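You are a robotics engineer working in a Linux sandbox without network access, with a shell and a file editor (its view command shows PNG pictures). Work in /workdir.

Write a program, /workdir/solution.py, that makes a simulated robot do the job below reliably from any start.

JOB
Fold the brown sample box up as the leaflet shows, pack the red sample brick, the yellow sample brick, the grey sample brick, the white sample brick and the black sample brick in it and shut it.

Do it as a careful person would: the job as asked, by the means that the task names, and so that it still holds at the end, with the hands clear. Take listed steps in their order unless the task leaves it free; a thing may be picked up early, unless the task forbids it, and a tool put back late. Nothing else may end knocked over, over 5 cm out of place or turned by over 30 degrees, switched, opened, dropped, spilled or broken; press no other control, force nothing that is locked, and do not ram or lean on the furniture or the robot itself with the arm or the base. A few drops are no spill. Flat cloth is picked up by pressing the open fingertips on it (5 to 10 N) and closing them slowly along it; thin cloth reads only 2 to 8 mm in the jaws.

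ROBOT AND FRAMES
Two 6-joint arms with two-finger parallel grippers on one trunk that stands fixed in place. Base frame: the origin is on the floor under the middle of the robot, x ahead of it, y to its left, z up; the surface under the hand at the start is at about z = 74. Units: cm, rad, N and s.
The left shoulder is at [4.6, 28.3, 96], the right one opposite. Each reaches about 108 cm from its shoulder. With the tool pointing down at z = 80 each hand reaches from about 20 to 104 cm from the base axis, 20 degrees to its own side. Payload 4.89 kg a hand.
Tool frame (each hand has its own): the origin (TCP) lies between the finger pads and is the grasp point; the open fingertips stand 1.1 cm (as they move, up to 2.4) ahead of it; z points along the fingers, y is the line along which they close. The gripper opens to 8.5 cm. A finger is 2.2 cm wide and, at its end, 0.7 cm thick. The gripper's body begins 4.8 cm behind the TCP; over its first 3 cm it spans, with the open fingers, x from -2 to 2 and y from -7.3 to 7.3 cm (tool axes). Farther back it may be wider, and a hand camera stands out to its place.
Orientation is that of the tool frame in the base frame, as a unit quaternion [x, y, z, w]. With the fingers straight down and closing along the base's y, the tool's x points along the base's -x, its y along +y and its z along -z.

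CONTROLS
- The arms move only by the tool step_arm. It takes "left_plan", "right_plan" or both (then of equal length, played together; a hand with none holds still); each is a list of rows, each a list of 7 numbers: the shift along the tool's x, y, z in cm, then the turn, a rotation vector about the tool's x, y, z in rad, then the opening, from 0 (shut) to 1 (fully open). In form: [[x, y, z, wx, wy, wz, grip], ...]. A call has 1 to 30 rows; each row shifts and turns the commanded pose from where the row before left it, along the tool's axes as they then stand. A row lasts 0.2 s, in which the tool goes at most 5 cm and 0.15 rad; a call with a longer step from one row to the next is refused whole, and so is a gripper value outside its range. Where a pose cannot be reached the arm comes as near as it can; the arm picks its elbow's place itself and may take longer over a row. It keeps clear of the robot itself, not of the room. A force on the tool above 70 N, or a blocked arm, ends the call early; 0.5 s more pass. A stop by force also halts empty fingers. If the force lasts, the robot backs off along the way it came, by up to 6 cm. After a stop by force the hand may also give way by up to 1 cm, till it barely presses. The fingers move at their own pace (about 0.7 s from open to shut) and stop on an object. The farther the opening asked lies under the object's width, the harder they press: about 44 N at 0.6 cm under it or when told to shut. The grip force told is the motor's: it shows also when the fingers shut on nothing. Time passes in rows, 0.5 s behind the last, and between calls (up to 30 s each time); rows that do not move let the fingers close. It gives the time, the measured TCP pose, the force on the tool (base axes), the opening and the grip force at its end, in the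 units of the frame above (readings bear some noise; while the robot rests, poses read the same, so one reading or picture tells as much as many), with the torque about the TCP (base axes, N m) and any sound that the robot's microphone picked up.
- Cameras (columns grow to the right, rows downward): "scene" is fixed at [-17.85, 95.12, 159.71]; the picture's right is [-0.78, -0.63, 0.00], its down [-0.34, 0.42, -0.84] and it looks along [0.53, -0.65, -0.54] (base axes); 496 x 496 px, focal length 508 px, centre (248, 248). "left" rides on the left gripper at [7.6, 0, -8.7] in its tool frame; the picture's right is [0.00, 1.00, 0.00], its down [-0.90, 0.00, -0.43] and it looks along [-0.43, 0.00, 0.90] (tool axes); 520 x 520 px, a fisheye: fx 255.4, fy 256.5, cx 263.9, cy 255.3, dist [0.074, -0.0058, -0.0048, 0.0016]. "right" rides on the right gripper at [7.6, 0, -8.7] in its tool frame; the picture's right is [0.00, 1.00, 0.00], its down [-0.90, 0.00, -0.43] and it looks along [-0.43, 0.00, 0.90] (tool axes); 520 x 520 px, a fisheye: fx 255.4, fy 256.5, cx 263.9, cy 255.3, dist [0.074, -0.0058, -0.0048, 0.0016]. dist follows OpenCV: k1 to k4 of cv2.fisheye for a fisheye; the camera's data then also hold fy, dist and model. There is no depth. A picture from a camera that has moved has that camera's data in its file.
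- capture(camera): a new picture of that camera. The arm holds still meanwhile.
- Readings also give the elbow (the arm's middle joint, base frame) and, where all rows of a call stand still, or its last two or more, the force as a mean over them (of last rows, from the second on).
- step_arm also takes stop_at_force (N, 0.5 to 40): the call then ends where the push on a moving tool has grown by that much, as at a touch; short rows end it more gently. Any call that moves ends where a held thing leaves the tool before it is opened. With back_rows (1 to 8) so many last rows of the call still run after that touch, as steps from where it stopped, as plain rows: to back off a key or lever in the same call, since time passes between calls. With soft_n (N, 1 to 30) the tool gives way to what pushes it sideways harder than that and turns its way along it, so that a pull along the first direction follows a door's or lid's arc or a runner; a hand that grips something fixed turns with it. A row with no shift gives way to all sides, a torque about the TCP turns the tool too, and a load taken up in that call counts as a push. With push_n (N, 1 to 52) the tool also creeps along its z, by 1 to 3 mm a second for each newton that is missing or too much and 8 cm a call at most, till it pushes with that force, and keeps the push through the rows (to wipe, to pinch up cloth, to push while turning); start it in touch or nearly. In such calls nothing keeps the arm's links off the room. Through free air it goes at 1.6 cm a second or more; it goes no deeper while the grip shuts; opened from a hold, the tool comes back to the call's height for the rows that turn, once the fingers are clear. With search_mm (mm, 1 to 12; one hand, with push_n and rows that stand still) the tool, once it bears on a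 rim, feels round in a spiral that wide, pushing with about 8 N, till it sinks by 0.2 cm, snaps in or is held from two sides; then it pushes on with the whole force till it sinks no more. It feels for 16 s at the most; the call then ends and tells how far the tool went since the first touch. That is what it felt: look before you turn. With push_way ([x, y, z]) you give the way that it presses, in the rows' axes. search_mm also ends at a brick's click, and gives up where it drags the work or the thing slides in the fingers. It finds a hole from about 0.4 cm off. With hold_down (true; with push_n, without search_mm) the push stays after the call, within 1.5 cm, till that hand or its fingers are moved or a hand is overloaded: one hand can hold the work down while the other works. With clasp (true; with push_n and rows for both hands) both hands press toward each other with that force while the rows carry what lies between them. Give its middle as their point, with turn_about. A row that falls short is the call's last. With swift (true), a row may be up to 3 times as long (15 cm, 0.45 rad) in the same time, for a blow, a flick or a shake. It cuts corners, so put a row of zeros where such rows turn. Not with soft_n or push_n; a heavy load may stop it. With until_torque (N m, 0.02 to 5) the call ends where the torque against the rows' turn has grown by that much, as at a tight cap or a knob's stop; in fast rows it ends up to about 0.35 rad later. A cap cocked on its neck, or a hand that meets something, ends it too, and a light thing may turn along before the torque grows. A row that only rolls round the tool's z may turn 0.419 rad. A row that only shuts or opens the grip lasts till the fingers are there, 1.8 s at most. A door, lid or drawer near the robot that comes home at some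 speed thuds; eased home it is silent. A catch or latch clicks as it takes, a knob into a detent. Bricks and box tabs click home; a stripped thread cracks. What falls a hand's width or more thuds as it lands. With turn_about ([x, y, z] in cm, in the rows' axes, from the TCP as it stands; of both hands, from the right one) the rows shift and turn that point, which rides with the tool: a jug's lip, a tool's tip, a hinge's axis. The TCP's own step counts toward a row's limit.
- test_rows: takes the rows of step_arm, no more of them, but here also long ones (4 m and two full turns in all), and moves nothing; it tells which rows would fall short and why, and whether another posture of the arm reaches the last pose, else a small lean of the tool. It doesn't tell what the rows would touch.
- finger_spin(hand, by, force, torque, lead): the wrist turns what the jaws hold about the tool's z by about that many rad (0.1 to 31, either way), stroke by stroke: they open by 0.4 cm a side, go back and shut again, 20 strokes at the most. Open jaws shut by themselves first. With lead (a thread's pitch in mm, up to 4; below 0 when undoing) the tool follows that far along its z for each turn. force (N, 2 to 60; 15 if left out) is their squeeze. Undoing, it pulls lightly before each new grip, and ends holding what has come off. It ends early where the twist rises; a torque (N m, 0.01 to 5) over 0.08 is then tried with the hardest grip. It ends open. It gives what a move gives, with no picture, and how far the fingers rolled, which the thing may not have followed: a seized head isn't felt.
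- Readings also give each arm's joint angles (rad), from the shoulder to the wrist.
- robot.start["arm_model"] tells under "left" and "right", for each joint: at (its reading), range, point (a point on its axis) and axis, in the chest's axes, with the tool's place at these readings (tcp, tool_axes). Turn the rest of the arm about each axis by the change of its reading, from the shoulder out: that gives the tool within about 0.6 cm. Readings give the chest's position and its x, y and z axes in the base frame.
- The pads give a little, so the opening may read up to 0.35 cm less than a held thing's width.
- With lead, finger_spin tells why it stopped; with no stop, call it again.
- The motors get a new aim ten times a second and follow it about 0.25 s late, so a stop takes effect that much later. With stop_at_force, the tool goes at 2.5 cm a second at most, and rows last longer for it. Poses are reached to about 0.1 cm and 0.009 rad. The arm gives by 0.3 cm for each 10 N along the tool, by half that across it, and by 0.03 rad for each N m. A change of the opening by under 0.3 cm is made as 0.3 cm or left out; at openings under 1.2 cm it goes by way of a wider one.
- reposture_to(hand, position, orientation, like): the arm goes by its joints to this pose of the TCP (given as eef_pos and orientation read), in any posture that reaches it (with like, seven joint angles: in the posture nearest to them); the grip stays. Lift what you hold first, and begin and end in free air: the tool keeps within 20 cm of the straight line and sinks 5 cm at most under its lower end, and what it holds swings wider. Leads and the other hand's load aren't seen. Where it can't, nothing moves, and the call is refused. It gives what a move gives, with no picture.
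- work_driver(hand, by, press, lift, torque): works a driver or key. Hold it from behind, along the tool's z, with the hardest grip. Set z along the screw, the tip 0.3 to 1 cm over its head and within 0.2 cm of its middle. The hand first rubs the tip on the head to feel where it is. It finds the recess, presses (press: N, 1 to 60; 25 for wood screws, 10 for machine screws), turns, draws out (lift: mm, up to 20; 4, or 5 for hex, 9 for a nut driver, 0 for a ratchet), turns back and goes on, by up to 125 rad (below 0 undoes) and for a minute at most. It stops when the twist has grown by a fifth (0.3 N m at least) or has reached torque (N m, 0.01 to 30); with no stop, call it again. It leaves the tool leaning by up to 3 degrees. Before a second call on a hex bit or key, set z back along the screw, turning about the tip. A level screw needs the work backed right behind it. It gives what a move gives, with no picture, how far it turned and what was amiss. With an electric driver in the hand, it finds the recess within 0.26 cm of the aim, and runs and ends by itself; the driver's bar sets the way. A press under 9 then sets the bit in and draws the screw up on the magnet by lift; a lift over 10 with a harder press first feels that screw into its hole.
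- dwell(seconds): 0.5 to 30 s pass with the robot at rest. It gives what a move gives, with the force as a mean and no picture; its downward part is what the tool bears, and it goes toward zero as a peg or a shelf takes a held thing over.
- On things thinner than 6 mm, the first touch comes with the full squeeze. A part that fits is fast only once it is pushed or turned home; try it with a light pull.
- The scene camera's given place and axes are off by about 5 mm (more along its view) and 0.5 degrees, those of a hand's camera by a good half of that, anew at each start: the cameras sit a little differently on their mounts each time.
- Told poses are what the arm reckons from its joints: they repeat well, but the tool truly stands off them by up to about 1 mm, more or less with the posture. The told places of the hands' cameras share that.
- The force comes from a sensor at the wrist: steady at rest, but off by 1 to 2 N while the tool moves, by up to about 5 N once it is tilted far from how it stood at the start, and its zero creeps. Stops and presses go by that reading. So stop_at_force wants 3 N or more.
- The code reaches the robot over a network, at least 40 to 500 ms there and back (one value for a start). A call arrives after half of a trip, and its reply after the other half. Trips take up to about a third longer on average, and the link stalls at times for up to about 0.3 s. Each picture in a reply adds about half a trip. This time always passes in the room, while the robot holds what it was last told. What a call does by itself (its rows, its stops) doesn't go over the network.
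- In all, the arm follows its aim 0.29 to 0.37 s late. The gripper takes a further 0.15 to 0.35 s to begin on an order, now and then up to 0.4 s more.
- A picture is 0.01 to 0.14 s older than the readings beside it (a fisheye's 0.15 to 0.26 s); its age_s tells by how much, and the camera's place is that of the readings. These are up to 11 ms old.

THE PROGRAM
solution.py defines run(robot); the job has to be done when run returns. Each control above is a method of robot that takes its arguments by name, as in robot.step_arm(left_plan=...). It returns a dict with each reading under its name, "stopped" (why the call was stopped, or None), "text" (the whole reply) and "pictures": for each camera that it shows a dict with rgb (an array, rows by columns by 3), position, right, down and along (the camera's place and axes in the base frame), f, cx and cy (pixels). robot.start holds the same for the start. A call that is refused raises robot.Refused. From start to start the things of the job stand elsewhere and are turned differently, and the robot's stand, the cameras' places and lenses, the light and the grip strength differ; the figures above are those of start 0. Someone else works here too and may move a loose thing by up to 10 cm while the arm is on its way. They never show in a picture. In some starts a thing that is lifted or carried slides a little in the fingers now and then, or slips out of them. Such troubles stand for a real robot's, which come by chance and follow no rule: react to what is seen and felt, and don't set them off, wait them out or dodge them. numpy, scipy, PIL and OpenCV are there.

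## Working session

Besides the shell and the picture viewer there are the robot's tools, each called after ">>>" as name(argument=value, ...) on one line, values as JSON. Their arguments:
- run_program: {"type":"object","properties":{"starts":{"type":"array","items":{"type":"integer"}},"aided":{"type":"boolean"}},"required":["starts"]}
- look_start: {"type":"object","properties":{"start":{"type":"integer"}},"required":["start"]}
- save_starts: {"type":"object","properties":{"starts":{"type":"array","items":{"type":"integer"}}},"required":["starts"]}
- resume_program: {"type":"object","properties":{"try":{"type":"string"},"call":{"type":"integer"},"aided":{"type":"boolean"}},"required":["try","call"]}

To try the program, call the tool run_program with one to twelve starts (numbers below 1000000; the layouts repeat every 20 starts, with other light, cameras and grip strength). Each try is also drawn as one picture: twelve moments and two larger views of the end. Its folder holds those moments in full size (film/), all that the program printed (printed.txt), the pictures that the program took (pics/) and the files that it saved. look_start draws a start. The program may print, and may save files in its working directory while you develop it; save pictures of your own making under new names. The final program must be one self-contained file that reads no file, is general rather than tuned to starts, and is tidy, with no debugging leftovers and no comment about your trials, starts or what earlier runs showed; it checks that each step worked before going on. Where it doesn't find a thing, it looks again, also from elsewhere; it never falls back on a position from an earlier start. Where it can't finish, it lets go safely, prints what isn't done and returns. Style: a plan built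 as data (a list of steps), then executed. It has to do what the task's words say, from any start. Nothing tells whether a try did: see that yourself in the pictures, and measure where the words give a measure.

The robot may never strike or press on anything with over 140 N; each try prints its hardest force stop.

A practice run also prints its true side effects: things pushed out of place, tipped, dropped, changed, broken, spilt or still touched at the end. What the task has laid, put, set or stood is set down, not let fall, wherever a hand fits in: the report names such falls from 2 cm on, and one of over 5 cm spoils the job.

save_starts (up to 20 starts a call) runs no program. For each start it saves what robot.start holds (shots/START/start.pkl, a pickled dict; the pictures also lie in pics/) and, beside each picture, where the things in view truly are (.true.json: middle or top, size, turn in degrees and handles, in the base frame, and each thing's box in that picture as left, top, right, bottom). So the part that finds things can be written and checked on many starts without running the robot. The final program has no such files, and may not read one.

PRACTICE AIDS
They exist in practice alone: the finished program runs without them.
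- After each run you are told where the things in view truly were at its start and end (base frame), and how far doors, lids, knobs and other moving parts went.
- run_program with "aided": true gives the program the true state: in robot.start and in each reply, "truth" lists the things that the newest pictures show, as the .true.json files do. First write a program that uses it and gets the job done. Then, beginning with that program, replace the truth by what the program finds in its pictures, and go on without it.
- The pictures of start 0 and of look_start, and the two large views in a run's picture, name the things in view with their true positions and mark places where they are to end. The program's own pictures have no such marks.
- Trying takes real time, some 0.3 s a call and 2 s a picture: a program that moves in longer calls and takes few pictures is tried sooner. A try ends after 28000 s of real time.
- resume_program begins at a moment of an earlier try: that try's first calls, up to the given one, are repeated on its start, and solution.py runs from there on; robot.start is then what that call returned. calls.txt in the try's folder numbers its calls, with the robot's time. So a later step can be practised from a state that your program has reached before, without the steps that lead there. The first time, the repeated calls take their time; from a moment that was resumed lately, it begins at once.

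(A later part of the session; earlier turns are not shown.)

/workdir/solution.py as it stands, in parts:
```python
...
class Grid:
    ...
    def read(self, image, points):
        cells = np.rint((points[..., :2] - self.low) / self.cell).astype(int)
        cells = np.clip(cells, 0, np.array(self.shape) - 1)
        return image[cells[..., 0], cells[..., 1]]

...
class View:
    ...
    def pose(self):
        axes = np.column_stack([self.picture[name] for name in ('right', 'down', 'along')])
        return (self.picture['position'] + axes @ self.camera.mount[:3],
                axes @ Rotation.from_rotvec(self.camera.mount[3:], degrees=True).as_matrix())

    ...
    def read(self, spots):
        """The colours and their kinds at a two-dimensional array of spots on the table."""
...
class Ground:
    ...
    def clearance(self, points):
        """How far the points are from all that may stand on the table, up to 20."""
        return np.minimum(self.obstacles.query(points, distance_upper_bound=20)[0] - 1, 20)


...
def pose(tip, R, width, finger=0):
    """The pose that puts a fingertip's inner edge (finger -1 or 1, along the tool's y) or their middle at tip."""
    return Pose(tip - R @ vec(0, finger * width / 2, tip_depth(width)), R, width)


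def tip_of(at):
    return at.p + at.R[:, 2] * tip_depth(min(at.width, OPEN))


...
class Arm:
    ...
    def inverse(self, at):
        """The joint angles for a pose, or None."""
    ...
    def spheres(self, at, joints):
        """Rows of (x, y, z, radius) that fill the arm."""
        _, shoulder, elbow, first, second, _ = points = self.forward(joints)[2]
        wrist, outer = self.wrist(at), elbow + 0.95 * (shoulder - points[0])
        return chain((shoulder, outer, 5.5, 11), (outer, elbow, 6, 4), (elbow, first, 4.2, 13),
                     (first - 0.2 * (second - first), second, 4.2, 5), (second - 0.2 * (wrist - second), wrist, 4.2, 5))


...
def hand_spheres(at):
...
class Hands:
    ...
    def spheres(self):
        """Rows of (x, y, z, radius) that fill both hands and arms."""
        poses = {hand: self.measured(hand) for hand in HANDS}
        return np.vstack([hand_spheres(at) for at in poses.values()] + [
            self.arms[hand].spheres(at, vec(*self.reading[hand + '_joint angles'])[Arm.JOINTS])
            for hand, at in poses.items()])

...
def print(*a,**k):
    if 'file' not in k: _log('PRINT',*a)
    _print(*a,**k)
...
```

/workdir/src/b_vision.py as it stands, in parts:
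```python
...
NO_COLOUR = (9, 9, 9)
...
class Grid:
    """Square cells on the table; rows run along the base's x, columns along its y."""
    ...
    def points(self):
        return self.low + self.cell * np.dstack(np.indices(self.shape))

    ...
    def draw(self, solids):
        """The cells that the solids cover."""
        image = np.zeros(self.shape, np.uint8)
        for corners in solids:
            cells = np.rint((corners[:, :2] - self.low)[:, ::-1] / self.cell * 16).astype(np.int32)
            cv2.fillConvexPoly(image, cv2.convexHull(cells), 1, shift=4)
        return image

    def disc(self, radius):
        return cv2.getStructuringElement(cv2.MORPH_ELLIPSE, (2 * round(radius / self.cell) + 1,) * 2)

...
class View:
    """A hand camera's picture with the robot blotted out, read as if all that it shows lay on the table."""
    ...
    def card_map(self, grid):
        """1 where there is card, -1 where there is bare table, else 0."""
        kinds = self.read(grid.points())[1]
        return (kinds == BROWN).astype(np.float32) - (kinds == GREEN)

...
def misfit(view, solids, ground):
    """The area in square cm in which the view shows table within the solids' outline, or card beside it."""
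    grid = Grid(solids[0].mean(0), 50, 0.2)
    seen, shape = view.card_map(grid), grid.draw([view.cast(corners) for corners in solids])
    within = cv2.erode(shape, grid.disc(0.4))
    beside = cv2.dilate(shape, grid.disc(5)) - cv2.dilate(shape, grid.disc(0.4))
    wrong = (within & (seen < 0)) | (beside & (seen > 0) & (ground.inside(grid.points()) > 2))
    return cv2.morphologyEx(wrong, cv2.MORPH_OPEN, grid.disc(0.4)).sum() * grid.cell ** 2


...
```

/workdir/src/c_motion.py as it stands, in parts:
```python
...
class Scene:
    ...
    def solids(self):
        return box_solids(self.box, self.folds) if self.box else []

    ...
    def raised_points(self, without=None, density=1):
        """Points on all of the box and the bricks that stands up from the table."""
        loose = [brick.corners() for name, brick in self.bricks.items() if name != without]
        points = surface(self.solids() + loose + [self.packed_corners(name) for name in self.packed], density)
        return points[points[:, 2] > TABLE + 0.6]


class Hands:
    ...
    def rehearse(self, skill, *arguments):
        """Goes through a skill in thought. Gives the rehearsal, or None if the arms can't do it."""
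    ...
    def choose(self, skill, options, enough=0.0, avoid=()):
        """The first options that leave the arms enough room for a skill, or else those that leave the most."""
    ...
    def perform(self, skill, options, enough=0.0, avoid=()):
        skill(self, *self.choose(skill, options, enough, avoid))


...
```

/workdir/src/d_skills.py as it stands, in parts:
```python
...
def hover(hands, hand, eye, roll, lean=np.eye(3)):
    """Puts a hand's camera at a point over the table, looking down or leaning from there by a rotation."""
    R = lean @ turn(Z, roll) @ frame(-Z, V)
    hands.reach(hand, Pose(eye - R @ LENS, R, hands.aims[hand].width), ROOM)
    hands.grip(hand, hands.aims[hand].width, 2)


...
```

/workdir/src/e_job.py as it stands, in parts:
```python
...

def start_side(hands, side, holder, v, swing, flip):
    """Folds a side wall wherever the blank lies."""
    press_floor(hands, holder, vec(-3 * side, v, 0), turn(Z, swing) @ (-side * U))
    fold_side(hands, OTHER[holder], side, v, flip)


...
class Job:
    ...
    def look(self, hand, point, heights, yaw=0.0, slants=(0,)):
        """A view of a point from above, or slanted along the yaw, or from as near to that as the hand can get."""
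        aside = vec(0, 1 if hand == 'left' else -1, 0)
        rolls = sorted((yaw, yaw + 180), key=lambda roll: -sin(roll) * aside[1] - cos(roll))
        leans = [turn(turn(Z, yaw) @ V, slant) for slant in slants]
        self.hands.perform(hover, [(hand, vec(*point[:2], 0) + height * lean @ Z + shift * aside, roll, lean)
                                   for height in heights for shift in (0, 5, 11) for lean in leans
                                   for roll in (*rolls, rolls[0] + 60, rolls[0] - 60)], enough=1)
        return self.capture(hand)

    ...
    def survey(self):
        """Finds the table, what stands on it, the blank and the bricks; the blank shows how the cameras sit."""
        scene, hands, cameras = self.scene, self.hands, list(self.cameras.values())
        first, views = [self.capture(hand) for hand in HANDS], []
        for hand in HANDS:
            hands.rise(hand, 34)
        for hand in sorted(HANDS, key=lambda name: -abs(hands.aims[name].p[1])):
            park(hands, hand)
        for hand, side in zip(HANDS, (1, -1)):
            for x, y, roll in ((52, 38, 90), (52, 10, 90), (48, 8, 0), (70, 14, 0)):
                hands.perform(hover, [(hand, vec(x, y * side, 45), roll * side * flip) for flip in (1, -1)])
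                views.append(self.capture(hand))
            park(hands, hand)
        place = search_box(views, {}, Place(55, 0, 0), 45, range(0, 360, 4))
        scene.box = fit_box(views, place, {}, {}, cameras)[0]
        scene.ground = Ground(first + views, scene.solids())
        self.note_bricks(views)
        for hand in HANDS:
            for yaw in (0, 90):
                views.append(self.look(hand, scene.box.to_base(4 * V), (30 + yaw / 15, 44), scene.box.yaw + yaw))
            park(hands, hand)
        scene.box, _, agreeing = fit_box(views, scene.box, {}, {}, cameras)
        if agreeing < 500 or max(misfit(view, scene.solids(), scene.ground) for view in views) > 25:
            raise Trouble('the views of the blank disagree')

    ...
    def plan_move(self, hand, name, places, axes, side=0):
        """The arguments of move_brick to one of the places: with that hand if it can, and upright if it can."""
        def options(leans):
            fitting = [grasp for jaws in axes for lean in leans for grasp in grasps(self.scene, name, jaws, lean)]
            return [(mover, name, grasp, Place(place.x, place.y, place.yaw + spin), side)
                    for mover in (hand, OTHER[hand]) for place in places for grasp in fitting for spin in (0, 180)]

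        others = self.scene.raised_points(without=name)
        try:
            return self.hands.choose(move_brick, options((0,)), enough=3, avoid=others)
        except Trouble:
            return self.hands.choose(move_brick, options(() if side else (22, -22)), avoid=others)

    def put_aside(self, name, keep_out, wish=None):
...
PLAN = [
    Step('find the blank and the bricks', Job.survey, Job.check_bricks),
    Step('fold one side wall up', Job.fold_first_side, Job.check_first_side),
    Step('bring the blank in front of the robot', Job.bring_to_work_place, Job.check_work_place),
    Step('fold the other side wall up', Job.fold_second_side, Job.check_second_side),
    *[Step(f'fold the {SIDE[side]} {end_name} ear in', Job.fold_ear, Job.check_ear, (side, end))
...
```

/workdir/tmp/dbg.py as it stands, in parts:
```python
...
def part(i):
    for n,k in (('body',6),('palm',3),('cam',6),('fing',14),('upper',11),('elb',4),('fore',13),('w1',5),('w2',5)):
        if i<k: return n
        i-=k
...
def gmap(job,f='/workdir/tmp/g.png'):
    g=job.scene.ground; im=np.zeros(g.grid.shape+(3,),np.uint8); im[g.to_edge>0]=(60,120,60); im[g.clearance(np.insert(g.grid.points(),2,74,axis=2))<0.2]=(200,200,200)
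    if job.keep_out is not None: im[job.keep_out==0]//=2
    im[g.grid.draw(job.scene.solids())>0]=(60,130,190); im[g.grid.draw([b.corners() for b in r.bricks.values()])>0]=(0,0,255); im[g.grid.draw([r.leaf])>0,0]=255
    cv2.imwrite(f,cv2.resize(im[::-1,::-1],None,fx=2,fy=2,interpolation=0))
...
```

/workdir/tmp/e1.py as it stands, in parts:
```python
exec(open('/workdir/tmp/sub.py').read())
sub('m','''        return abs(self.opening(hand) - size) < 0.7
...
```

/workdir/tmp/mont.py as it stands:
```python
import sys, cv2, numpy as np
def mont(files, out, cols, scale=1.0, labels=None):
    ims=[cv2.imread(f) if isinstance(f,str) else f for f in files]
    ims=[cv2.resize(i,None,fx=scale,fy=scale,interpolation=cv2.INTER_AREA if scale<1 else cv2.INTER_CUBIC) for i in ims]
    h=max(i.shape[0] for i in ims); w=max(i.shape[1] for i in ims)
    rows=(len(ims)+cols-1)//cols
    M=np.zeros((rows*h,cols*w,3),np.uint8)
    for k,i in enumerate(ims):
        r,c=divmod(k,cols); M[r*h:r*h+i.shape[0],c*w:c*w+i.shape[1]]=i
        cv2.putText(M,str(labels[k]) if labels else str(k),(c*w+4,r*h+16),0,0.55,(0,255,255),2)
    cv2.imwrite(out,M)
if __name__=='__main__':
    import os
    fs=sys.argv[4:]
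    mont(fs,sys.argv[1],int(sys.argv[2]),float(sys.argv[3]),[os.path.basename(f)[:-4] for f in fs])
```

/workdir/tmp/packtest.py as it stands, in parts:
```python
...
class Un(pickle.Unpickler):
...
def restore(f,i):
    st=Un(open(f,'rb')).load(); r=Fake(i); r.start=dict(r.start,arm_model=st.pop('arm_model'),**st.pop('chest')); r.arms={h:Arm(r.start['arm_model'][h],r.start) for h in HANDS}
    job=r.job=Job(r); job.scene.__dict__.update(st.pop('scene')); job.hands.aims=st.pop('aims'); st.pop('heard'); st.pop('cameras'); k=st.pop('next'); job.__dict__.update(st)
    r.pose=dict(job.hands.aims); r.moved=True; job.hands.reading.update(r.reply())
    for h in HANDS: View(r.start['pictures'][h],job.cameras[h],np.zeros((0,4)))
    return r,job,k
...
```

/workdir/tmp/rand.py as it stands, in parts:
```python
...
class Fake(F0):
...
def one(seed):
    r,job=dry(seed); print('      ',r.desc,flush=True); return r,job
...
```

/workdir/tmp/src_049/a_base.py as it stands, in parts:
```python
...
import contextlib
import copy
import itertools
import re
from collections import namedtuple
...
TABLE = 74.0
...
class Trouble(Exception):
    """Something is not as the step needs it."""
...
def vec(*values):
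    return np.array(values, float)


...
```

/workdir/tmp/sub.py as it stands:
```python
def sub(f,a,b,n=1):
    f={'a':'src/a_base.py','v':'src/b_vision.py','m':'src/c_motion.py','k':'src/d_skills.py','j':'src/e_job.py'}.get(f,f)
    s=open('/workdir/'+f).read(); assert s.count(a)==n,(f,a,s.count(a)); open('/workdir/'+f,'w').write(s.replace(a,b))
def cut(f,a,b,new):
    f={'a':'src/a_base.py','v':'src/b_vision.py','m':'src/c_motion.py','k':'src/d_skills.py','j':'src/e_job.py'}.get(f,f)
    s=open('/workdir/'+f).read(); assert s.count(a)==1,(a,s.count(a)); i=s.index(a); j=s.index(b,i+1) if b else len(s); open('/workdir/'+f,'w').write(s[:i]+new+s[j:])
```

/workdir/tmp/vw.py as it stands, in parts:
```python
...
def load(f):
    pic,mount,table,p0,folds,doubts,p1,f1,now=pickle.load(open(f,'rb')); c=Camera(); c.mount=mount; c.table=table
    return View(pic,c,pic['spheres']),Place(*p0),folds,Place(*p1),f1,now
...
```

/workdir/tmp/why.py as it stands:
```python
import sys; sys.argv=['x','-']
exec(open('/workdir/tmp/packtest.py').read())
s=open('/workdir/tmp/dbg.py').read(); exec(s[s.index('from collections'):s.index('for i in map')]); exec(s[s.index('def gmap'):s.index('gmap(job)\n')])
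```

```bash
cd /workdir && sleep 420; cat tmp/p1.txt tmp/p2.txt | grep -c " ok "; cat tmp/p1.txt tmp/p2.txt | grep -A2 FAIL | cut -c1-200;  cat tmp/p1.txt tmp/p2.txt | grep -A1 " ok " | awk '/ ok /{p=0; for(i=1;i<=NF;i++) if(($i=="leaf" && $(i+1)<2) || ($i=="box-leaf" && $(i+1)<0.6)) p=1} p'; pgrep -f rand.py
```

```text
118
2086 FAIL fold one side wall up Trouble('the arms have no room to start side')
    [('fold_first_side', 1628), ('plan_start', 1537), ('choose', 23), ('choose', 821)]
       far94 box(67,-16,88) leaf(68,23,-101)
--
2119 FAIL fold one side wall up Trouble('the left hand has no free way')
    [('fold_first_side', 1630), ('make_room', 1618), ('put_aside', 1601), ('find_brick', 1578), ('free', 1493), ('park', 898), ('reach', 780)]
       far95 box(72,-9,93) leaf(81,35,-77)
2046 ok (1, 'left', 0, 0, -1) (51,-14,-90) (55,0,-180) (47,-11,-150) aside 2/0 leaf 0.7 box-leaf 8.0 sim 1011s calls 507 pics 57 cpu 49
       far101 box(47,-14,-96) leaf(84,32,-104)
2066 ok (-1, 'left', 0, 0, -1) (51,2,-90) (55,0,-180) (47,-11,-150) aside 3/0 leaf 0.0 box-leaf 8.0 sim 1026s calls 524 pics 58 cpu 37
       far92 box(57,9,91) leaf(70,50,-89)
```

```bash
cd /workdir && export OMP_NUM_THREADS=1; (python3 tmp/rand.py x 2086 2046 > tmp/o1.txt 2>&1; python3 tmp/fake.py 0 1 2 3 4 5 6 7 8 9 >> tmp/o1.txt 2>&1) & (python3 tmp/rand.py x 2119 2066 > tmp/o2.txt 2>&1; python3 tmp/fake.py 10 11 12 13 14 15 16 17 18 19 >> tmp/o2.txt 2>&1); wait; cat tmp/o1.txt tmp/o2.txt | cut -c1-200
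```

```text
2086 FAIL fold one side wall up Trouble('the arms have no room to slide blank')
    [('fold_first_side', 1653), ('draw_nearer', 1572), ('perform', 826), ('choose', 23), ('choose', 822)]
       far94 box(67,-16,88) leaf(68,23,-101)
2046 ok (1, 'left', 0, 0, -1) (51,-14,-90) (55,0,-180) (47,-11,-150) aside 2/0 leaf 0.7 box-leaf 8.0 sim 1010s calls 507 pics 57 cpu 45
       far101 box(47,-14,-96) leaf(84,32,-104)
0 ok (1, 'left', 0, 40, 1) (51,-2,-90) (55,0,-180) (47,-11,-150) aside 2/0 leaf 4.5 box-leaf 4.9 sim 987s calls 504 pics 57 cpu 36
1 ok (1, 'right', 0, 0, 1) (51,2,-90) (55,0,-180) (47,-11,-150) aside 4/0 leaf 4.9 box-leaf 11.4 sim 1065s calls 537 pics 60 cpu 40
2 ok (1, 'left', 0, 0, -1) (51,2,-90) (55,0,-180) (53,-11,-150) aside 1/0 leaf 4.1 box-leaf 4.2 sim 976s calls 490 pics 56 cpu 34
3 ok (1, 'left', 0, 0, -1) (51,-10,-90) (55,0,-180) (47,-11,-150) aside 3/0 leaf 4.5 box-leaf 8.4 sim 1010s calls 516 pics 58 cpu 32
4 ok (1, 'left', 0, 0, -1) (51,2,-90) (55,0,-180) (47,-11,-150) aside 2/0 leaf 7.9 box-leaf 6.6 sim 1003s calls 508 pics 57 cpu 37
5 ok (1, 'left', 0, 0, 1) (51,-2,-90) (55,0,180) (47,-11,-150) aside 3/0 leaf 3.8 box-leaf 4.7 sim 1049s calls 522 pics 58 cpu 36
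6 ok (1, 'left', 0, 0, 1) (51,2,-90) (55,0,-180) (47,-11,-150) aside 2/0 leaf 11.8 box-leaf 5.9 sim 1011s calls 506 pics 57 cpu 34
7 ok (-1, 'right', 0, 40, 1) (51,-30,-114) (51,-6,180) (47,-11,-150) aside 3/0 leaf 2.7 box-leaf 5.1 sim 1048s calls 531 pics 58 cpu 60
8 ok (1, 'left', 0, 0, 1) (51,-2,-90) (55,0,-180) (47,-11,-150) aside 3/0 leaf 8.9 box-leaf 15.0 sim 1012s calls 518 pics 58 cpu 34
9 ok (1, 'left', 0, 0, -1) (51,-6,-90) (55,0,-180) (47,-11,-150) aside 2/0 leaf 5.2 box-leaf 5.5 sim 994s calls 502 pics 57 cpu 32
2119 FAIL fold one side wall up Trouble('the left hand has no free way')
    [('fold_first_side', 1656), ('make_room', 1639), ('put_aside', 1622), ('find_brick', 1599), ('free', 1503), ('park', 899), ('reach', 781)]
       far95 box(72,-9,93) leaf(81,35,-77)
2066 ok (-1, 'left', 0, 0, -1) (51,2,-90) (55,0,-180) (47,-11,-150) aside 3/0 leaf 0.0 box-leaf 8.0 sim 1026s calls 524 pics 58 cpu 35
       far92 box(57,9,91) leaf(70,50,-89)
10 ok (1, 'left', 0, 0, 1) (51,2,-90) (55,0,-180) (47,-11,-150) aside 4/0 leaf 7.0 box-leaf 4.3 sim 1053s calls 535 pics 59 cpu 32
11 ok (1, 'left', 0, 0, -1) (51,-6,-90) (55,0,-180) (47,-11,-150) aside 3/0 leaf 4.8 box-leaf 1.8 sim 1053s calls 536 pics 59 cpu 48
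12 ok (-1, 'right', 0, 0, 1) (51,-2,-90) (55,0,-180) (47,-11,-150) aside 0/0 leaf 4.9 box-leaf 7.0 sim 952s calls 475 pics 55 cpu 33
13 ok (1, 'left', 0, 0, 1) (51,2,-90) (55,0,180) (47,-11,-150) aside 2/0 leaf 7.2 box-leaf 10.2 sim 994s calls 505 pics 57 cpu 29
14 ok (-1, 'left', 0, 0, 1) (55,-22,-90) (55,0,-180) (47,-11,-150) aside 2/0 leaf 10.9 box-leaf 4.0 sim 999s calls 502 pics 57 cpu 37
15 ok (1, 'right', 0, 0, 1) (51,-6,-90) (55,0,180) (47,-11,-150) aside 5/0 leaf 7.9 box-leaf 4.2 sim 1071s calls 545 pics 60 cpu 35
16 ok (1, 'left', 0, 0, 1) (51,-6,-90) (55,0,-180) (47,-11,-150) aside 2/0 leaf 7.2 box-leaf 6.2 sim 1000s calls 504 pics 57 cpu 34
17 ok (-1, 'left', 0, 40, 1) (51,-2,-90) (55,0,-180) (47,-11,-150) aside 3/0 leaf 9.2 box-leaf 5.1 sim 1039s calls 526 pics 58 cpu 45
18 ok (-1, 'left', 0, 0, 1) (51,-2,-90) (55,0,-180) (47,-11,-150) aside 3/0 leaf 3.8 box-leaf 5.5 sim 1059s calls 530 pics 58 cpu 46
19 ok (1, 'left', 0, 0, 1) (51,2,-90) (55,0,-180) (47,-11,-150) aside 3/0 leaf 8.5 box-leaf 8.0 sim 1017s calls 518 pics 58 cpu 32
```

```bash
cd /workdir && export OMP_NUM_THREADS=1; cat > tmp/g1.py <<'EOF'
import sys; A=sys.argv[1:]; sys.argv=['x']
exec(open('/workdir/tmp/rand.py').read())
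_sa=Fake.step_arm; LOW=[99,None]
def sa(s,**k):
    r=_sa(s,**k)
    if s.low<LOW[0]:
        h='left'; a=s.pose[h]; sp=np.vstack([hand_spheres(a),s.arms[h].spheres(a,s.arms[h].inverse(a))]); d=s.leafpts.query(sp[:,:3])[0]-sp[:,3]; i=d.argmin()
        LOW[:]=s.low,([f.name for f in traceback.extract_stack() if f.filename=='solution.py'],list(k),tip_of(a),'now',round(d[i],1),part(i),sp[i],s.job.scene.ground.clearance(sp[i:i+1,:3])-sp[i,3])
    return r
Fake.step_arm=sa
r,job=one(int(A[0])); print(*WHY.most_common(6),LAST,LOW,{h:tip_of(a) for h,a in job.hands.aims.items()},sep="\n"); print({n:(round(b.place.x),round(b.place.y),round(b.place.yaw)) for n,b in job.scene.bricks.items()}, job.work_place and (job.work_place.x,job.work_place.y,job.work_place.yaw))
gmap(job,f'/workdir/tmp/g_{A[0]}.png')
EOF
(python3 tmp/g1.py 2086; python3 tmp/g1.py 2046) > tmp/o1.txt 2>&1 & (python3 tmp/g1.py 2119; python3 tmp/g1.py 2066) > tmp/o2.txt 2>&1; wait; cat tmp/o1.txt tmp/o2.txt | cut -c1-400; python3 tmp/mont.py tmp/m.png 4 0.7 tmp/g_2086.png tmp/g_2046.png tmp/g_2119.png tmp/g_2066.png
```

```text
2086 FAIL fold one side wall up Trouble('the arms have no room to slide blank')
    [('fold_first_side', 1653), ('draw_nearer', 1572), ('perform', 826), ('choose', 23), ('choose', 822)]
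       far94 box(67,-16,88) leaf(68,23,-101)
(('park', 'reach', 'rise', 'left', 'arms'), 72)
{'ground': ('right', array([ 71.1, -13.4,  77. ]), np.float64(-1.0), 'cam'), 'arms': ('left', array([ 32.5, -36. ,  86. ]), np.float64(-0.3), 'body', 'cam'), 'joint6': ('right', array([ 41. , -52.5,  98.4]), np.float64(-2.0)), 'joint3': ('right', array([ 27.9, -35.2,  80.5]), np.float64(-0.2))}
[np.float64(0.4755910782869073), (['survey', 'rise', 'play', 'call'], ['left_plan'], array([ 68.63,  37.7 , 108.  ]), 'now', np.float64(7.6), 'fing', array([ 69.17,  33.1 , 108.55,   0.55]), array([6.]))]
{'left': array([ 32.5, -36. ,  82. ]), 'right': array([ 44.  , -40.  , 107.99])}
{'grey': (46, -38, 103), 'red': (72, -49, 53), 'white': (33, 21, 133), 'black': (29, 29, 90), 'yellow': (32, -36, 54)} None
2046 ok (1, 'left', 0, 0, -1) (51,-14,-90) (55,0,-180) (47,-11,-150) aside 2/0 leaf 0.7 box-leaf 8.0 sim 1010s calls 507 pics 57 cpu 43
       far101 box(47,-14,-96) leaf(84,32,-104)
{'joint6': ('left', array([ 77.9,   3.5, 106. ]), np.float64(-2.2)), 'ground': ('right', array([74.1,  5.7, 77.3]), np.float64(-1.5), 'cam')}
[np.float64(0.6903435366845923), (['fold_first_side', 'make_room', 'put_aside', 'move_brick', 'reach', 'play', 'call'], ['right_plan'], array([ 44.  ,  40.  , 107.99]), 'now', np.float64(38.5), 'cam', array([ 48.5,  40. , 120.1,   2.6]), array([17.4]))]
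{'left': array([ 44.,  40., 108.]), 'right': array([ 44., -40., 108.])}
{} (51.0, -14.0, -90.0)
2119 FAIL fold one side wall up Trouble('the left hand has no free way')
    [('fold_first_side', 1656), ('make_room', 1639), ('put_aside', 1622), ('find_brick', 1599), ('free', 1503), ('park', 899), ('reach', 781)]
       far95 box(72,-9,93) leaf(81,35,-77)
(('plan_move', 'move_brick', 'reach', 'right', 'joint6'), 40)
(('plan_move', 'move_brick', 'reach', 'right', 'joint3'), 20)
(('plan_move', 'move_brick', 'reach', 'right', 'reach'), 12)
(('park', 'reach', 'rise', 'left', 'arms'), 9)
(('put_aside', 'plan_move', 'move_brick', 'right', 'joint3'), 8)
{'joint6': ('right', array([ 33.1, -53.8,  98.5]), np.float64(-0.3)), 'joint3': ('right', array([ 19.8, -25.1,  80.5]), np.float64(-0.5)), 'arms': ('left', array([ 32.5, -42. ,  86. ]), np.float64(-1.2), 'body', 'cam')}
[np.float64(10.657786664224691), (['survey', 'perform', 'hover', 'reach', 'play', 'call'], ['left_plan'], array([ 77.6 ,  14.  , 109.19]), 'now', np.float64(10.7), 'fing', array([ 78.15,  18.6 , 109.74,   0.55]), array([7.21]))]
{'left': array([ 32.5, -42. ,  82. ]), 'right': array([ 44., -40., 108.])}
{'black': (29, 16, 48), 'white': (50, 27, 82), 'red': (37, -19, 117), 'yellow': (42, -25, 18), 'grey': (32, -42, 131)} (51.0, -10.0, -90.0)
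2066 ok (-1, 'left', 0, 0, -1) (51,2,-90) (55,0,-180) (47,-11,-150) aside 3/0 leaf 0.0 box-leaf 8.0 sim 1026s calls 524 pics 58 cpu 34
       far92 box(57,9,91) leaf(70,50,-89)
{'arms': ('right', array([ 45.2,   7.4, 106.4]), np.float64(-1.0), 'fing', 'fore'), 'joint6': ('left', array([57. , 11.1, 76. ]), np.float64(-2.1)), 'joint3': ('left', array([27.4, 31.9, 80.8]), np.float64(-0.2))}
[np.float64(0.048421870546809465), (['survey', 'rise', 'play', 'call'], ['left_plan'], array([ 68.63,  37.7 , 108.  ]), 'now', np.float64(7.5), 'fing', array([ 69.19,  42.3 , 108.55,   0.55]), array([6.01]))]
{'left': array([ 44.,  40., 108.]), 'right': array([ 44., -40., 108.])}
{} (51.0, 2.0, -90.0)
```

View /workdir/tmp/m.png

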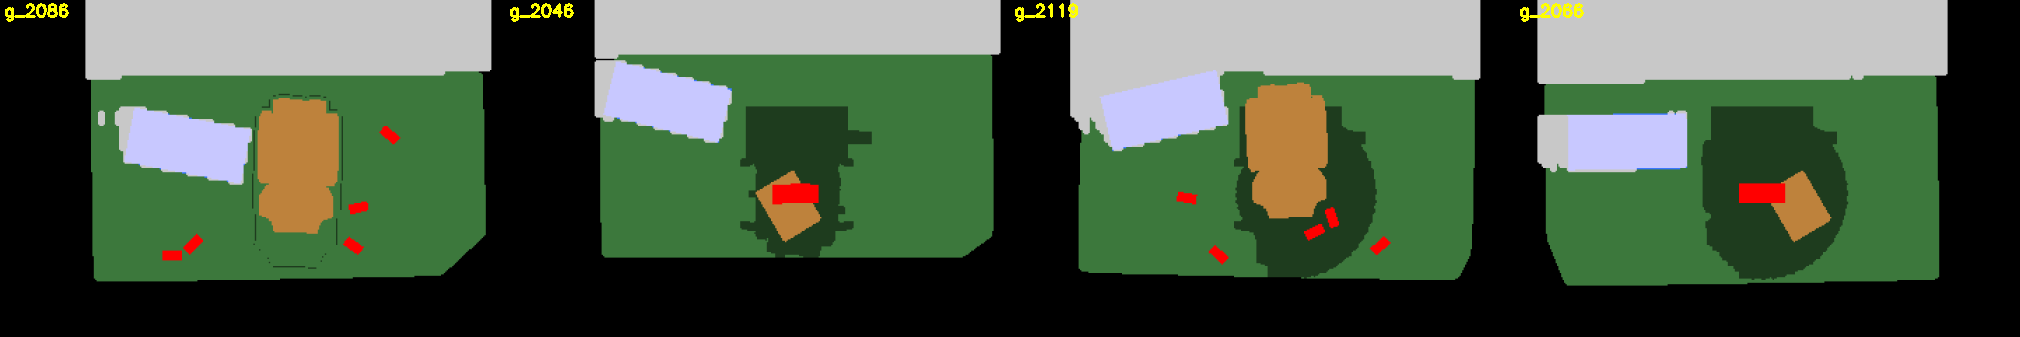

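```bash
cd /workdir && python3 - <<'EOF'
exec(open('/workdir/tmp/sub.py').read())
sub('a','import copy\n','import copy\nimport functools\n')
sub('j','''def start_side(''','''def with_way_back(skill):
    """A skill after which its hand has to be free to go away."""
    @functools.wraps(skill)
    def checked(hands, hand, *arguments):
        skill(hands, hand, *arguments)
        if not hands.rehearse(park, hand):
            raise Trouble('a dead end')
    return checked


def start_side(''')
sub('j','''        self.hands.perform(hover, [(hand, vec(*point[:2], 0) + height * lean @ Z + shift * aside, roll, lean)
                                   for height in heights for shift in (0, 5, 11) for lean in leans
                                   for roll in (*rolls, rolls[0] + 60, rolls[0] - 60)], enough=1)
''','''        options = [(hand, vec(*point[:2], 0) + height * lean @ Z + shift * aside, roll, lean)
                   for height in heights for shift in (0, 5, 11) for lean in leans
                   for roll in (*rolls, rolls[0] + 60, rolls[0] - 60)]
        hover(self.hands, *self.hands.choose(with_way_back(hover), options, enough=1))
''')
sub('j','''        others = self.scene.raised_points(without=name)
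        try:
            return self.hands.choose(move_brick, options((0,)), enough=3, avoid=others)
        except Trouble:
            return self.hands.choose(move_brick, options(() if side else (22, -22)), avoid=others)
''','''        others, skill = self.scene.raised_points(without=name), with_way_back(move_brick)
        try:
            return self.hands.choose(skill, options((0,)), enough=3, avoid=others)
        except Trouble:
            return self.hands.choose(skill, options(() if side else (22, -22)), avoid=others)
''')
EOF
export OMP_NUM_THREADS=1; (python3 tmp/rand.py x 2086; timeout 3000 python3 tmp/rand.py 5000 5060) > tmp/p1.txt 2>&1 & cd /workdir; export OMP_NUM_THREADS=1; (python3 tmp/rand.py x 2119; timeout 3000 python3 tmp/rand.py 5060 5120) > tmp/p2.txt 2>&1 & 
sleep 560; cd /workdir; cat > tmp/sum.sh <<'EOF'
cd /workdir; cat tmp/p1.txt tmp/p2.txt | grep -c " ok "; cat tmp/p1.txt tmp/p2.txt | grep -A2 FAIL | cut -c1-200;  cat tmp/p1.txt tmp/p2.txt | grep -B1 SLID | cut -c1-200; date; pgrep -f rand.py | wc -l
EOF
bash tmp/sum.sh
```

```text
24
5067 FAIL find the blank and the bricks Trouble('the views of the blank disagree')
    [('survey', 1496)]
       far114 box(55,7,174) leaf(95,43,-84)
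5064 ok (-1, 'left', 0, 40, -1) (51,-18,-90) (55,0,-180) (50,-11,-150) aside 3/0 leaf 5.5 box-leaf 3.4 sim 1082s calls 544 pics 59 cpu 42
       far109 box(78,-19,91) leaf(82,23,-101) SLID
--
5068 ok (-1, 'left', 0, 40, 1) (51,-18,-90) (55,-6,-180) (47,-11,-150) aside 4/0 leaf 3.5 box-leaf 5.4 sim 1083s calls 545 pics 60 cpu 51
       far100 box(68,-12,57) leaf(65,32,-75) SLID
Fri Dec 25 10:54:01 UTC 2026
4
```

```bash
cd /workdir && export OMP_NUM_THREADS=1; head -4 tmp/p1.txt tmp/p2.txt | cut -c1-200; cat > tmp/g2.py <<'EOF'
import sys; A=sys.argv[1:]; sys.argv=['x']
exec(open('/workdir/tmp/rand.py').read())
_f=G['fit_box']; _m=G['misfit']
def f(views,place,*a):
    r=_f(views,place,*a); print('fit',len(views),(place.x,place.y,place.yaw),(r[0].x,r[0].y,r[0].yaw),r[2]); return r
def m(*a):
    r=_m(*a); print(' mis',r); return r
G['fit_box']=f; G['misfit']=m; del PLAN[1:]
try: r,job=one(int(A[0]))
except Exception as e: print(e)
gmap(job)
EOF
python3 tmp/g2.py 5067
```

```text
==> tmp/p1.txt <==
Traceback (most recent call last):
  File "/workdir/tmp/rand.py", line 32, in <module>
    for seed in (range(int(ARGS[0]),int(ARGS[1])) if len(ARGS)==2 else map(int,ARGS[1:])): one(seed)
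                       ~~~^^^^^^^^^

==> tmp/p2.txt <==
Traceback (most recent call last):
  File "/workdir/tmp/rand.py", line 32, in <module>
    for seed in (range(int(ARGS[0]),int(ARGS[1])) if len(ARGS)==2 else map(int,ARGS[1:])): one(seed)
                       ~~~^^^^^^^^^
fit 8 (54.5, 7.0, 176.0) (54.72627243960933, 6.479942500084069, 174.35104069769693) 286.0
fit 12 (54.72627243960933, 6.479942500084069, 174.35104069769693) (54.729665932486334, 6.503204787707387, 174.34285787340195) 480.0
5067 FAIL find the blank and the bricks Trouble('the views of the blank disagree')
    [('survey', 1496)]
       far114 box(55,7,174) leaf(95,43,-84)
```

```bash
cd /workdir && for f in runs/04[1-9]*/log.txt; do awk '/===== fold one side/{exit} /FIT \(/{for(i=1;i<=NF;i++) if($i=="agree") a=a" "$(i+1)} /MISFIT/{if($NF>m) m=$NF} /PRINT/{p=p" FAILED"} END{print FILENAME, a, "mis", m, p}' $f; done | sed 's/runs.//; s/.log.txt//' | sort -k3 -n | awk '{printf "%s | ", $0} NR%3==0{print ""}' | head -24
```

```text
042_start10  mis   FAILED FAILED FAILED | 043_start0  mis   FAILED FAILED FAILED FAILED FAILED FAILED FAILED FAILED | 044_start0  mis   FAILED FAILED FAILED FAILED FAILED FAILED FAILED FAILED | 
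045_start0  mis   FAILED FAILED FAILED FAILED FAILED FAILED FAILED FAILED | 048_start21  455 819 mis   | 048_start27  418 826 mis   | 
041_start7  455 848 458 854 460 844 mis 89.8  FAILED FAILED FAILED FAILED FAILED FAILED | 046_start7  454 850 mis   | 046_start1  474 851 mis   | 
041_start1  472 854 476 852 471 847 mis 56.1  FAILED FAILED FAILED FAILED FAILED FAILED | 047_start13  498 887 mis   | 047_start12  524 930 mis   | 
047_start19  516 944 mis   | 046_start4  506 950 mis   | 048_start32  538 951 mis   | 
047_start16  527 968 mis   | 049_start319  527 974 mis   | 048_start34  536 980 mis   | 
046_start2  572 985 mis   | 041_start15  568 990 mis 3.0  | 049_start313  559 990 mis   | 
048_start37  576 996 mis   | 049_start316  554 999 mis   | 046_start15  568 1004 mis   | 
047_start18  549 1008 mis   | 048_start35  551 1010 mis   | 048_start22  580 1017 mis   | 
041_start0  594 1032 mis   | 046_start0  599 1032 mis   | 047_start9  605 1040 mis 18.0  | 
048_start24  586 1044 mis   | 049_start309  564 1044 mis 19.0  | 049_start318  593 1045 mis   | 
041_start14  604 1051 mis   | 048_start31  576 1051 mis   | 046_start14  603 1054 mis   | 
041_start17  594 1056 mis   | 049_start306  608 1060 mis   | 047_start8  610 1078 mis   | 
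041_start11  614 1081 mis   | 041_start10  630 1082 mis   | 046_start10  638 1088 mis   | 
049_start308  628 1092 mis   | 049_start300  641 1100 mis   | 047_start6  628 1102 mis   | 
047_start5  634 1104 mis   | 048_start23  632 1109 mis   | 049_start305  644 1125 mis   | 
049_start310  694 1136 mis   | 
```

```bash
cd /workdir && for f in runs/04[6-9]*/log.txt; do awk '/=====/{s=$0; sub(/.*===== /,"",s)} /MISFIT/{if($NF>3) print FILENAME, $1, s, $NF}' $f; done | grep -v start306 | sed 's/runs.//; s/.log.txt//' | cut -c1-120; grep -n "capture\|MISFIT" runs/049_start309/log.txt | head -28 | cut -c1-100
```

```text
046_start0 [524 fold the left wing in 72.7
046_start14 [338 pack the red brick 10.3
046_start14 [435 pack the white brick 11.0
046_start14 [455 pack the black brick 11.2
046_start14 [459 fold the left wing in 11.3
046_start14 [565 shut the lid 205.4
046_start14 [565 shut the lid 205.4
046_start2 [446 fold the left wing in 77.4
046_start2 [475 fold the right wing in 23.9
047_start16 [743 shut the lid 132.6
047_start16 [743 shut the lid 132.6
047_start16 [747 shut the lid 141.9
047_start16 [747 shut the lid 141.9
047_start19 [672 fold the left wing in 71.9
047_start19 [702 fold the right wing in 74.9
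047_start6 [750 fold the right wing in 21.3
047_start9 [64 find the blank and the bricks 18.0
048_start21 [552 fold the right wing in 29.1
048_start22 [520 fold the right wing in 14.4
048_start27 [536 fold the left wing in 62.6
048_start34 [636 shut the lid 161.2
048_start34 [636 shut the lid 161.2
048_start35 [572 fold the right wing in 21.6
049_start300 [491 fold the left wing in 64.1
049_start309 [64 find the blank and the bricks 19.0
049_start318 [550 fold the right wing in 24.2
2:[1 0s] capture left 1 survey>capture:1385
3:[2 0s] capture right 2 survey>capture:1385
13:[12 15s] capture left 3 survey>capture:1385
17:[16 20s] capture left 4 survey>capture:1385
21:[20 25s] capture left 5 survey>capture:1385
25:[24 29s] capture left 6 survey>capture:1385
31:[30 39s] capture right 7 survey>capture:1385
35:[34 44s] capture right 8 survey>capture:1385
39:[38 49s] capture right 9 survey>capture:1385
43:[42 53s] capture right 10 survey>capture:1385
51:[48 68s] capture left 11 survey>look>capture:1385
55:[52 73s] capture left 12 survey>look>capture:1385
61:[58 84s] capture right 13 survey>look>capture:1385
65:[62 90s] capture right 14 survey>look>capture:1385
69:[64 95s]   MISFIT 19.0
70:[64 95s]   MISFIT 0.0
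71:[64 95s]   MISFIT 0.0
72:[64 95s]   MISFIT 0.0
73:[64 95s]   MISFIT 0.0
74:[64 95s]   MISFIT 0.0
75:[64 95s]   MISFIT 0.0
76:[64 95s]   MISFIT 0.0
77:[64 95s]   MISFIT 0.0
78:[64 95s]   MISFIT 0.0
79:[64 95s]   MISFIT 0.0
80:[64 95s]   MISFIT 0.0
85:[68 103s] capture right 15 find_brick>look>capture:1385
103:[85 129s] capture left 16 see>look>capture:1385
```

```bash
cd /workdir && cat > tmp/mis.py <<'EOF'
import sys; A=sys.argv[1:]; sys.argv=['x','-']
exec(open('/workdir/tmp/packtest.py').read())
d=A[0]; r,job,k=restore(glob.glob(f'/workdir/runs/{d}/state_00_*')[0],int(d.split('start')[1])%20)
cal=Un(open(sorted(glob.glob(f'/workdir/runs/{d}/cal_*'))[-1],'rb')).load()[0]; st=Un(open(glob.glob(f'/workdir/runs/{d}/state_00_*')[0],'rb')).load(); cams=list(st['cameras'].values()); sc=job.scene
ims=[]
for p,mask,ci,tb in cal[:int(A[1])]:
    v=View(p,cams[ci],np.zeros((0,4))); v.colours[np.unpackbits(mask)[:520*520].reshape(520,520)>0]=NO_COLOUR
    print(misfit(v,sc.solids(),sc.ground)); grid=Grid(sc.solids()[0].mean(0),50,0.2); seen=v.card_map(grid); im=np.zeros(grid.shape+(3,),np.uint8); im[seen>0]=(60,130,190); im[seen<0]=(60,120,60); im[grid.draw(sc.solids())>0,0]=200
    ims+=[p['rgb'][...,::-1].copy(),im[::-1,::-1].copy()]
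sys.path.append('/workdir/tmp'); import mont; mont.mont(ims,'/workdir/tmp/m.png',4)
EOF
python3 tmp/mis.py 049_start309 1
```

```text
19.000000000000004
```

View /workdir/tmp/m.png

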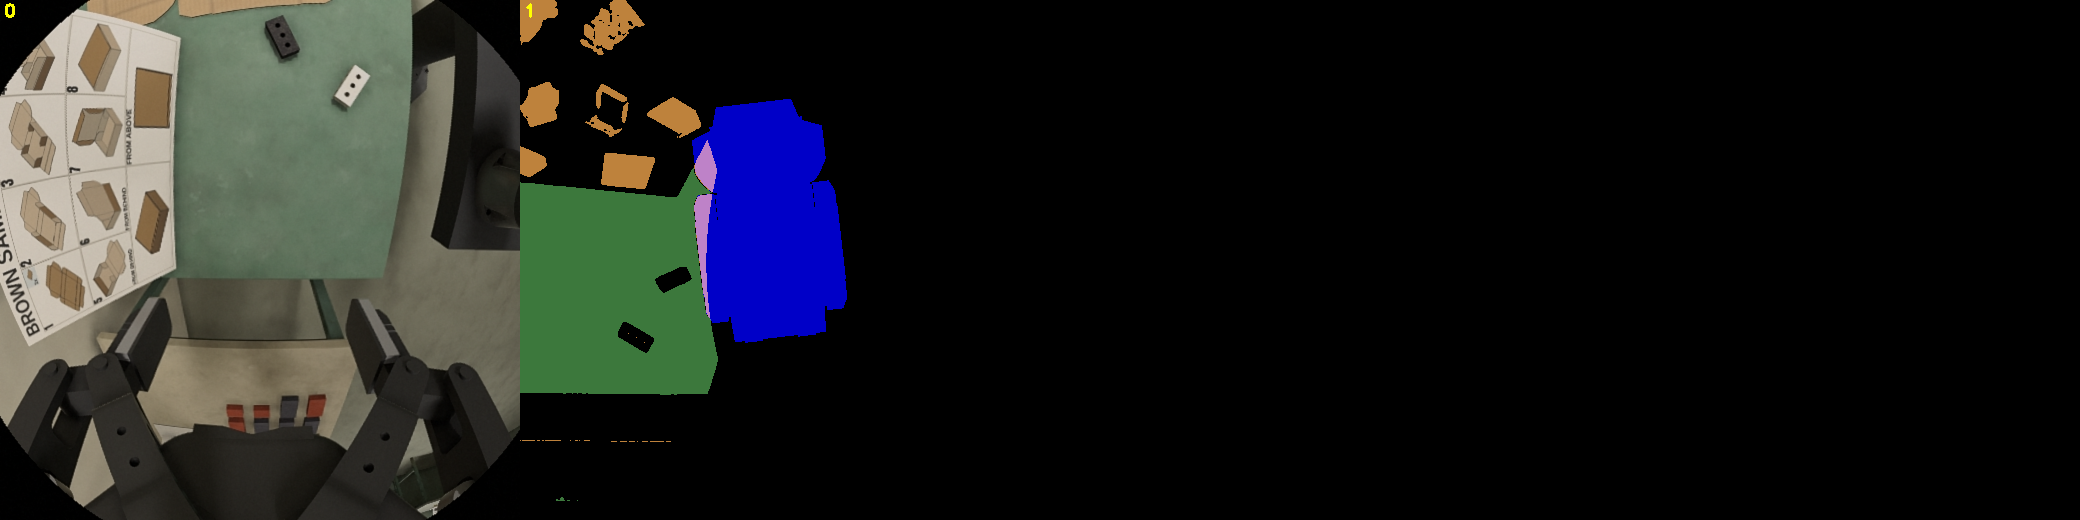

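```bash
cd /workdir && python3 - <<'EOF'
exec(open('/workdir/tmp/sub.py').read())
sub('v','''    """The area in square cm in which the view shows table within the solids' outline, or card beside it."""
''','''    """The square cm of table that show within the solids' outline, and of card beside it, bar the leaflet's."""
''')
sub('v','''    return cv2.morphologyEx(wrong, cv2.MORPH_OPEN, grid.disc(0.4)).sum() * grid.cell ** 2
''','''    spots = grid.points()[cv2.morphologyEx(wrong, cv2.MORPH_OPEN, grid.disc(0.4)) > 0]
    sights = np.linspace(np.insert(spots, 2, TABLE, axis=1), view.pose()[0], 25)
    return np.sum(ground.clearance(sights).min(0) > 0.5) * grid.cell ** 2
''')
sub('j','agreeing < 500','agreeing < 350')
EOF
python3 tmp/mis.py 049_start309 12 | tr '\n' ' '; bash tmp/sum.sh
```

```text
0.0 0.0 0.0 0.0 0.0 0.0 0.0 0.0 0.0 0.0 0.0 0.0 27
5067 FAIL find the blank and the bricks Trouble('the views of the blank disagree')
    [('survey', 1496)]
       far114 box(55,7,174) leaf(95,43,-84)
--
5073 FAIL fold one side wall up Trouble('the blank does not stay where it was seen')
    [('fold_first_side', 1679)]
       far99 box(43,1,172) leaf(68,22,-83) SLID SLID SLID SLID
5074 FAIL find the blank and the bricks Trouble('the arms have no room to hover')
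    [('survey', 1492), ('look', 1424), ('choose', 23), ('choose', 823)]
       far113 box(87,-11,66) leaf(94,27,-100)
5064 ok (-1, 'left', 0, 40, -1) (51,-18,-90) (55,0,-180) (50,-11,-150) aside 3/0 leaf 5.5 box-leaf 3.4 sim 1082s calls 544 pics 59 cpu 42
       far109 box(78,-19,91) leaf(82,23,-101) SLID
--
5068 ok (-1, 'left', 0, 40, 1) (51,-18,-90) (55,-6,-180) (47,-11,-150) aside 4/0 leaf 3.5 box-leaf 5.4 sim 1083s calls 545 pics 60 cpu 51
       far100 box(68,-12,57) leaf(65,32,-75) SLID
--
    [('fold_first_side', 1679)]
       far99 box(43,1,172) leaf(68,22,-83) SLID SLID SLID SLID
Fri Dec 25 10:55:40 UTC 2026
4
```

```bash
cd /workdir; ps aux | grep -c "rand.py"; cat tmp/sum.sh; ./tmp/sum.sh 2>/dev/null | tail -30; wc -l src/*.py; cat build.sh
```

```text
5
cd /workdir; cat tmp/p1.txt tmp/p2.txt | grep -c " ok "; cat tmp/p1.txt tmp/p2.txt | grep -A2 FAIL | cut -c1-200;  cat tmp/p1.txt tmp/p2.txt | grep -B1 SLID | cut -c1-200; date; pgrep -f rand.py | wc -l
  168 src/a_base.py
  307 src/b_vision.py
  408 src/c_motion.py
  441 src/d_skills.py
  568 src/e_job.py
 1892 total
#!/bin/bash
# usage: build.sh [extra files appended for practice]
cd /workdir; cat src/a_base.py src/b_vision.py src/c_motion.py src/d_skills.py src/e_job.py "$@" > solution.py; python3 -m py_compile solution.py && wc -l solution.py
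```

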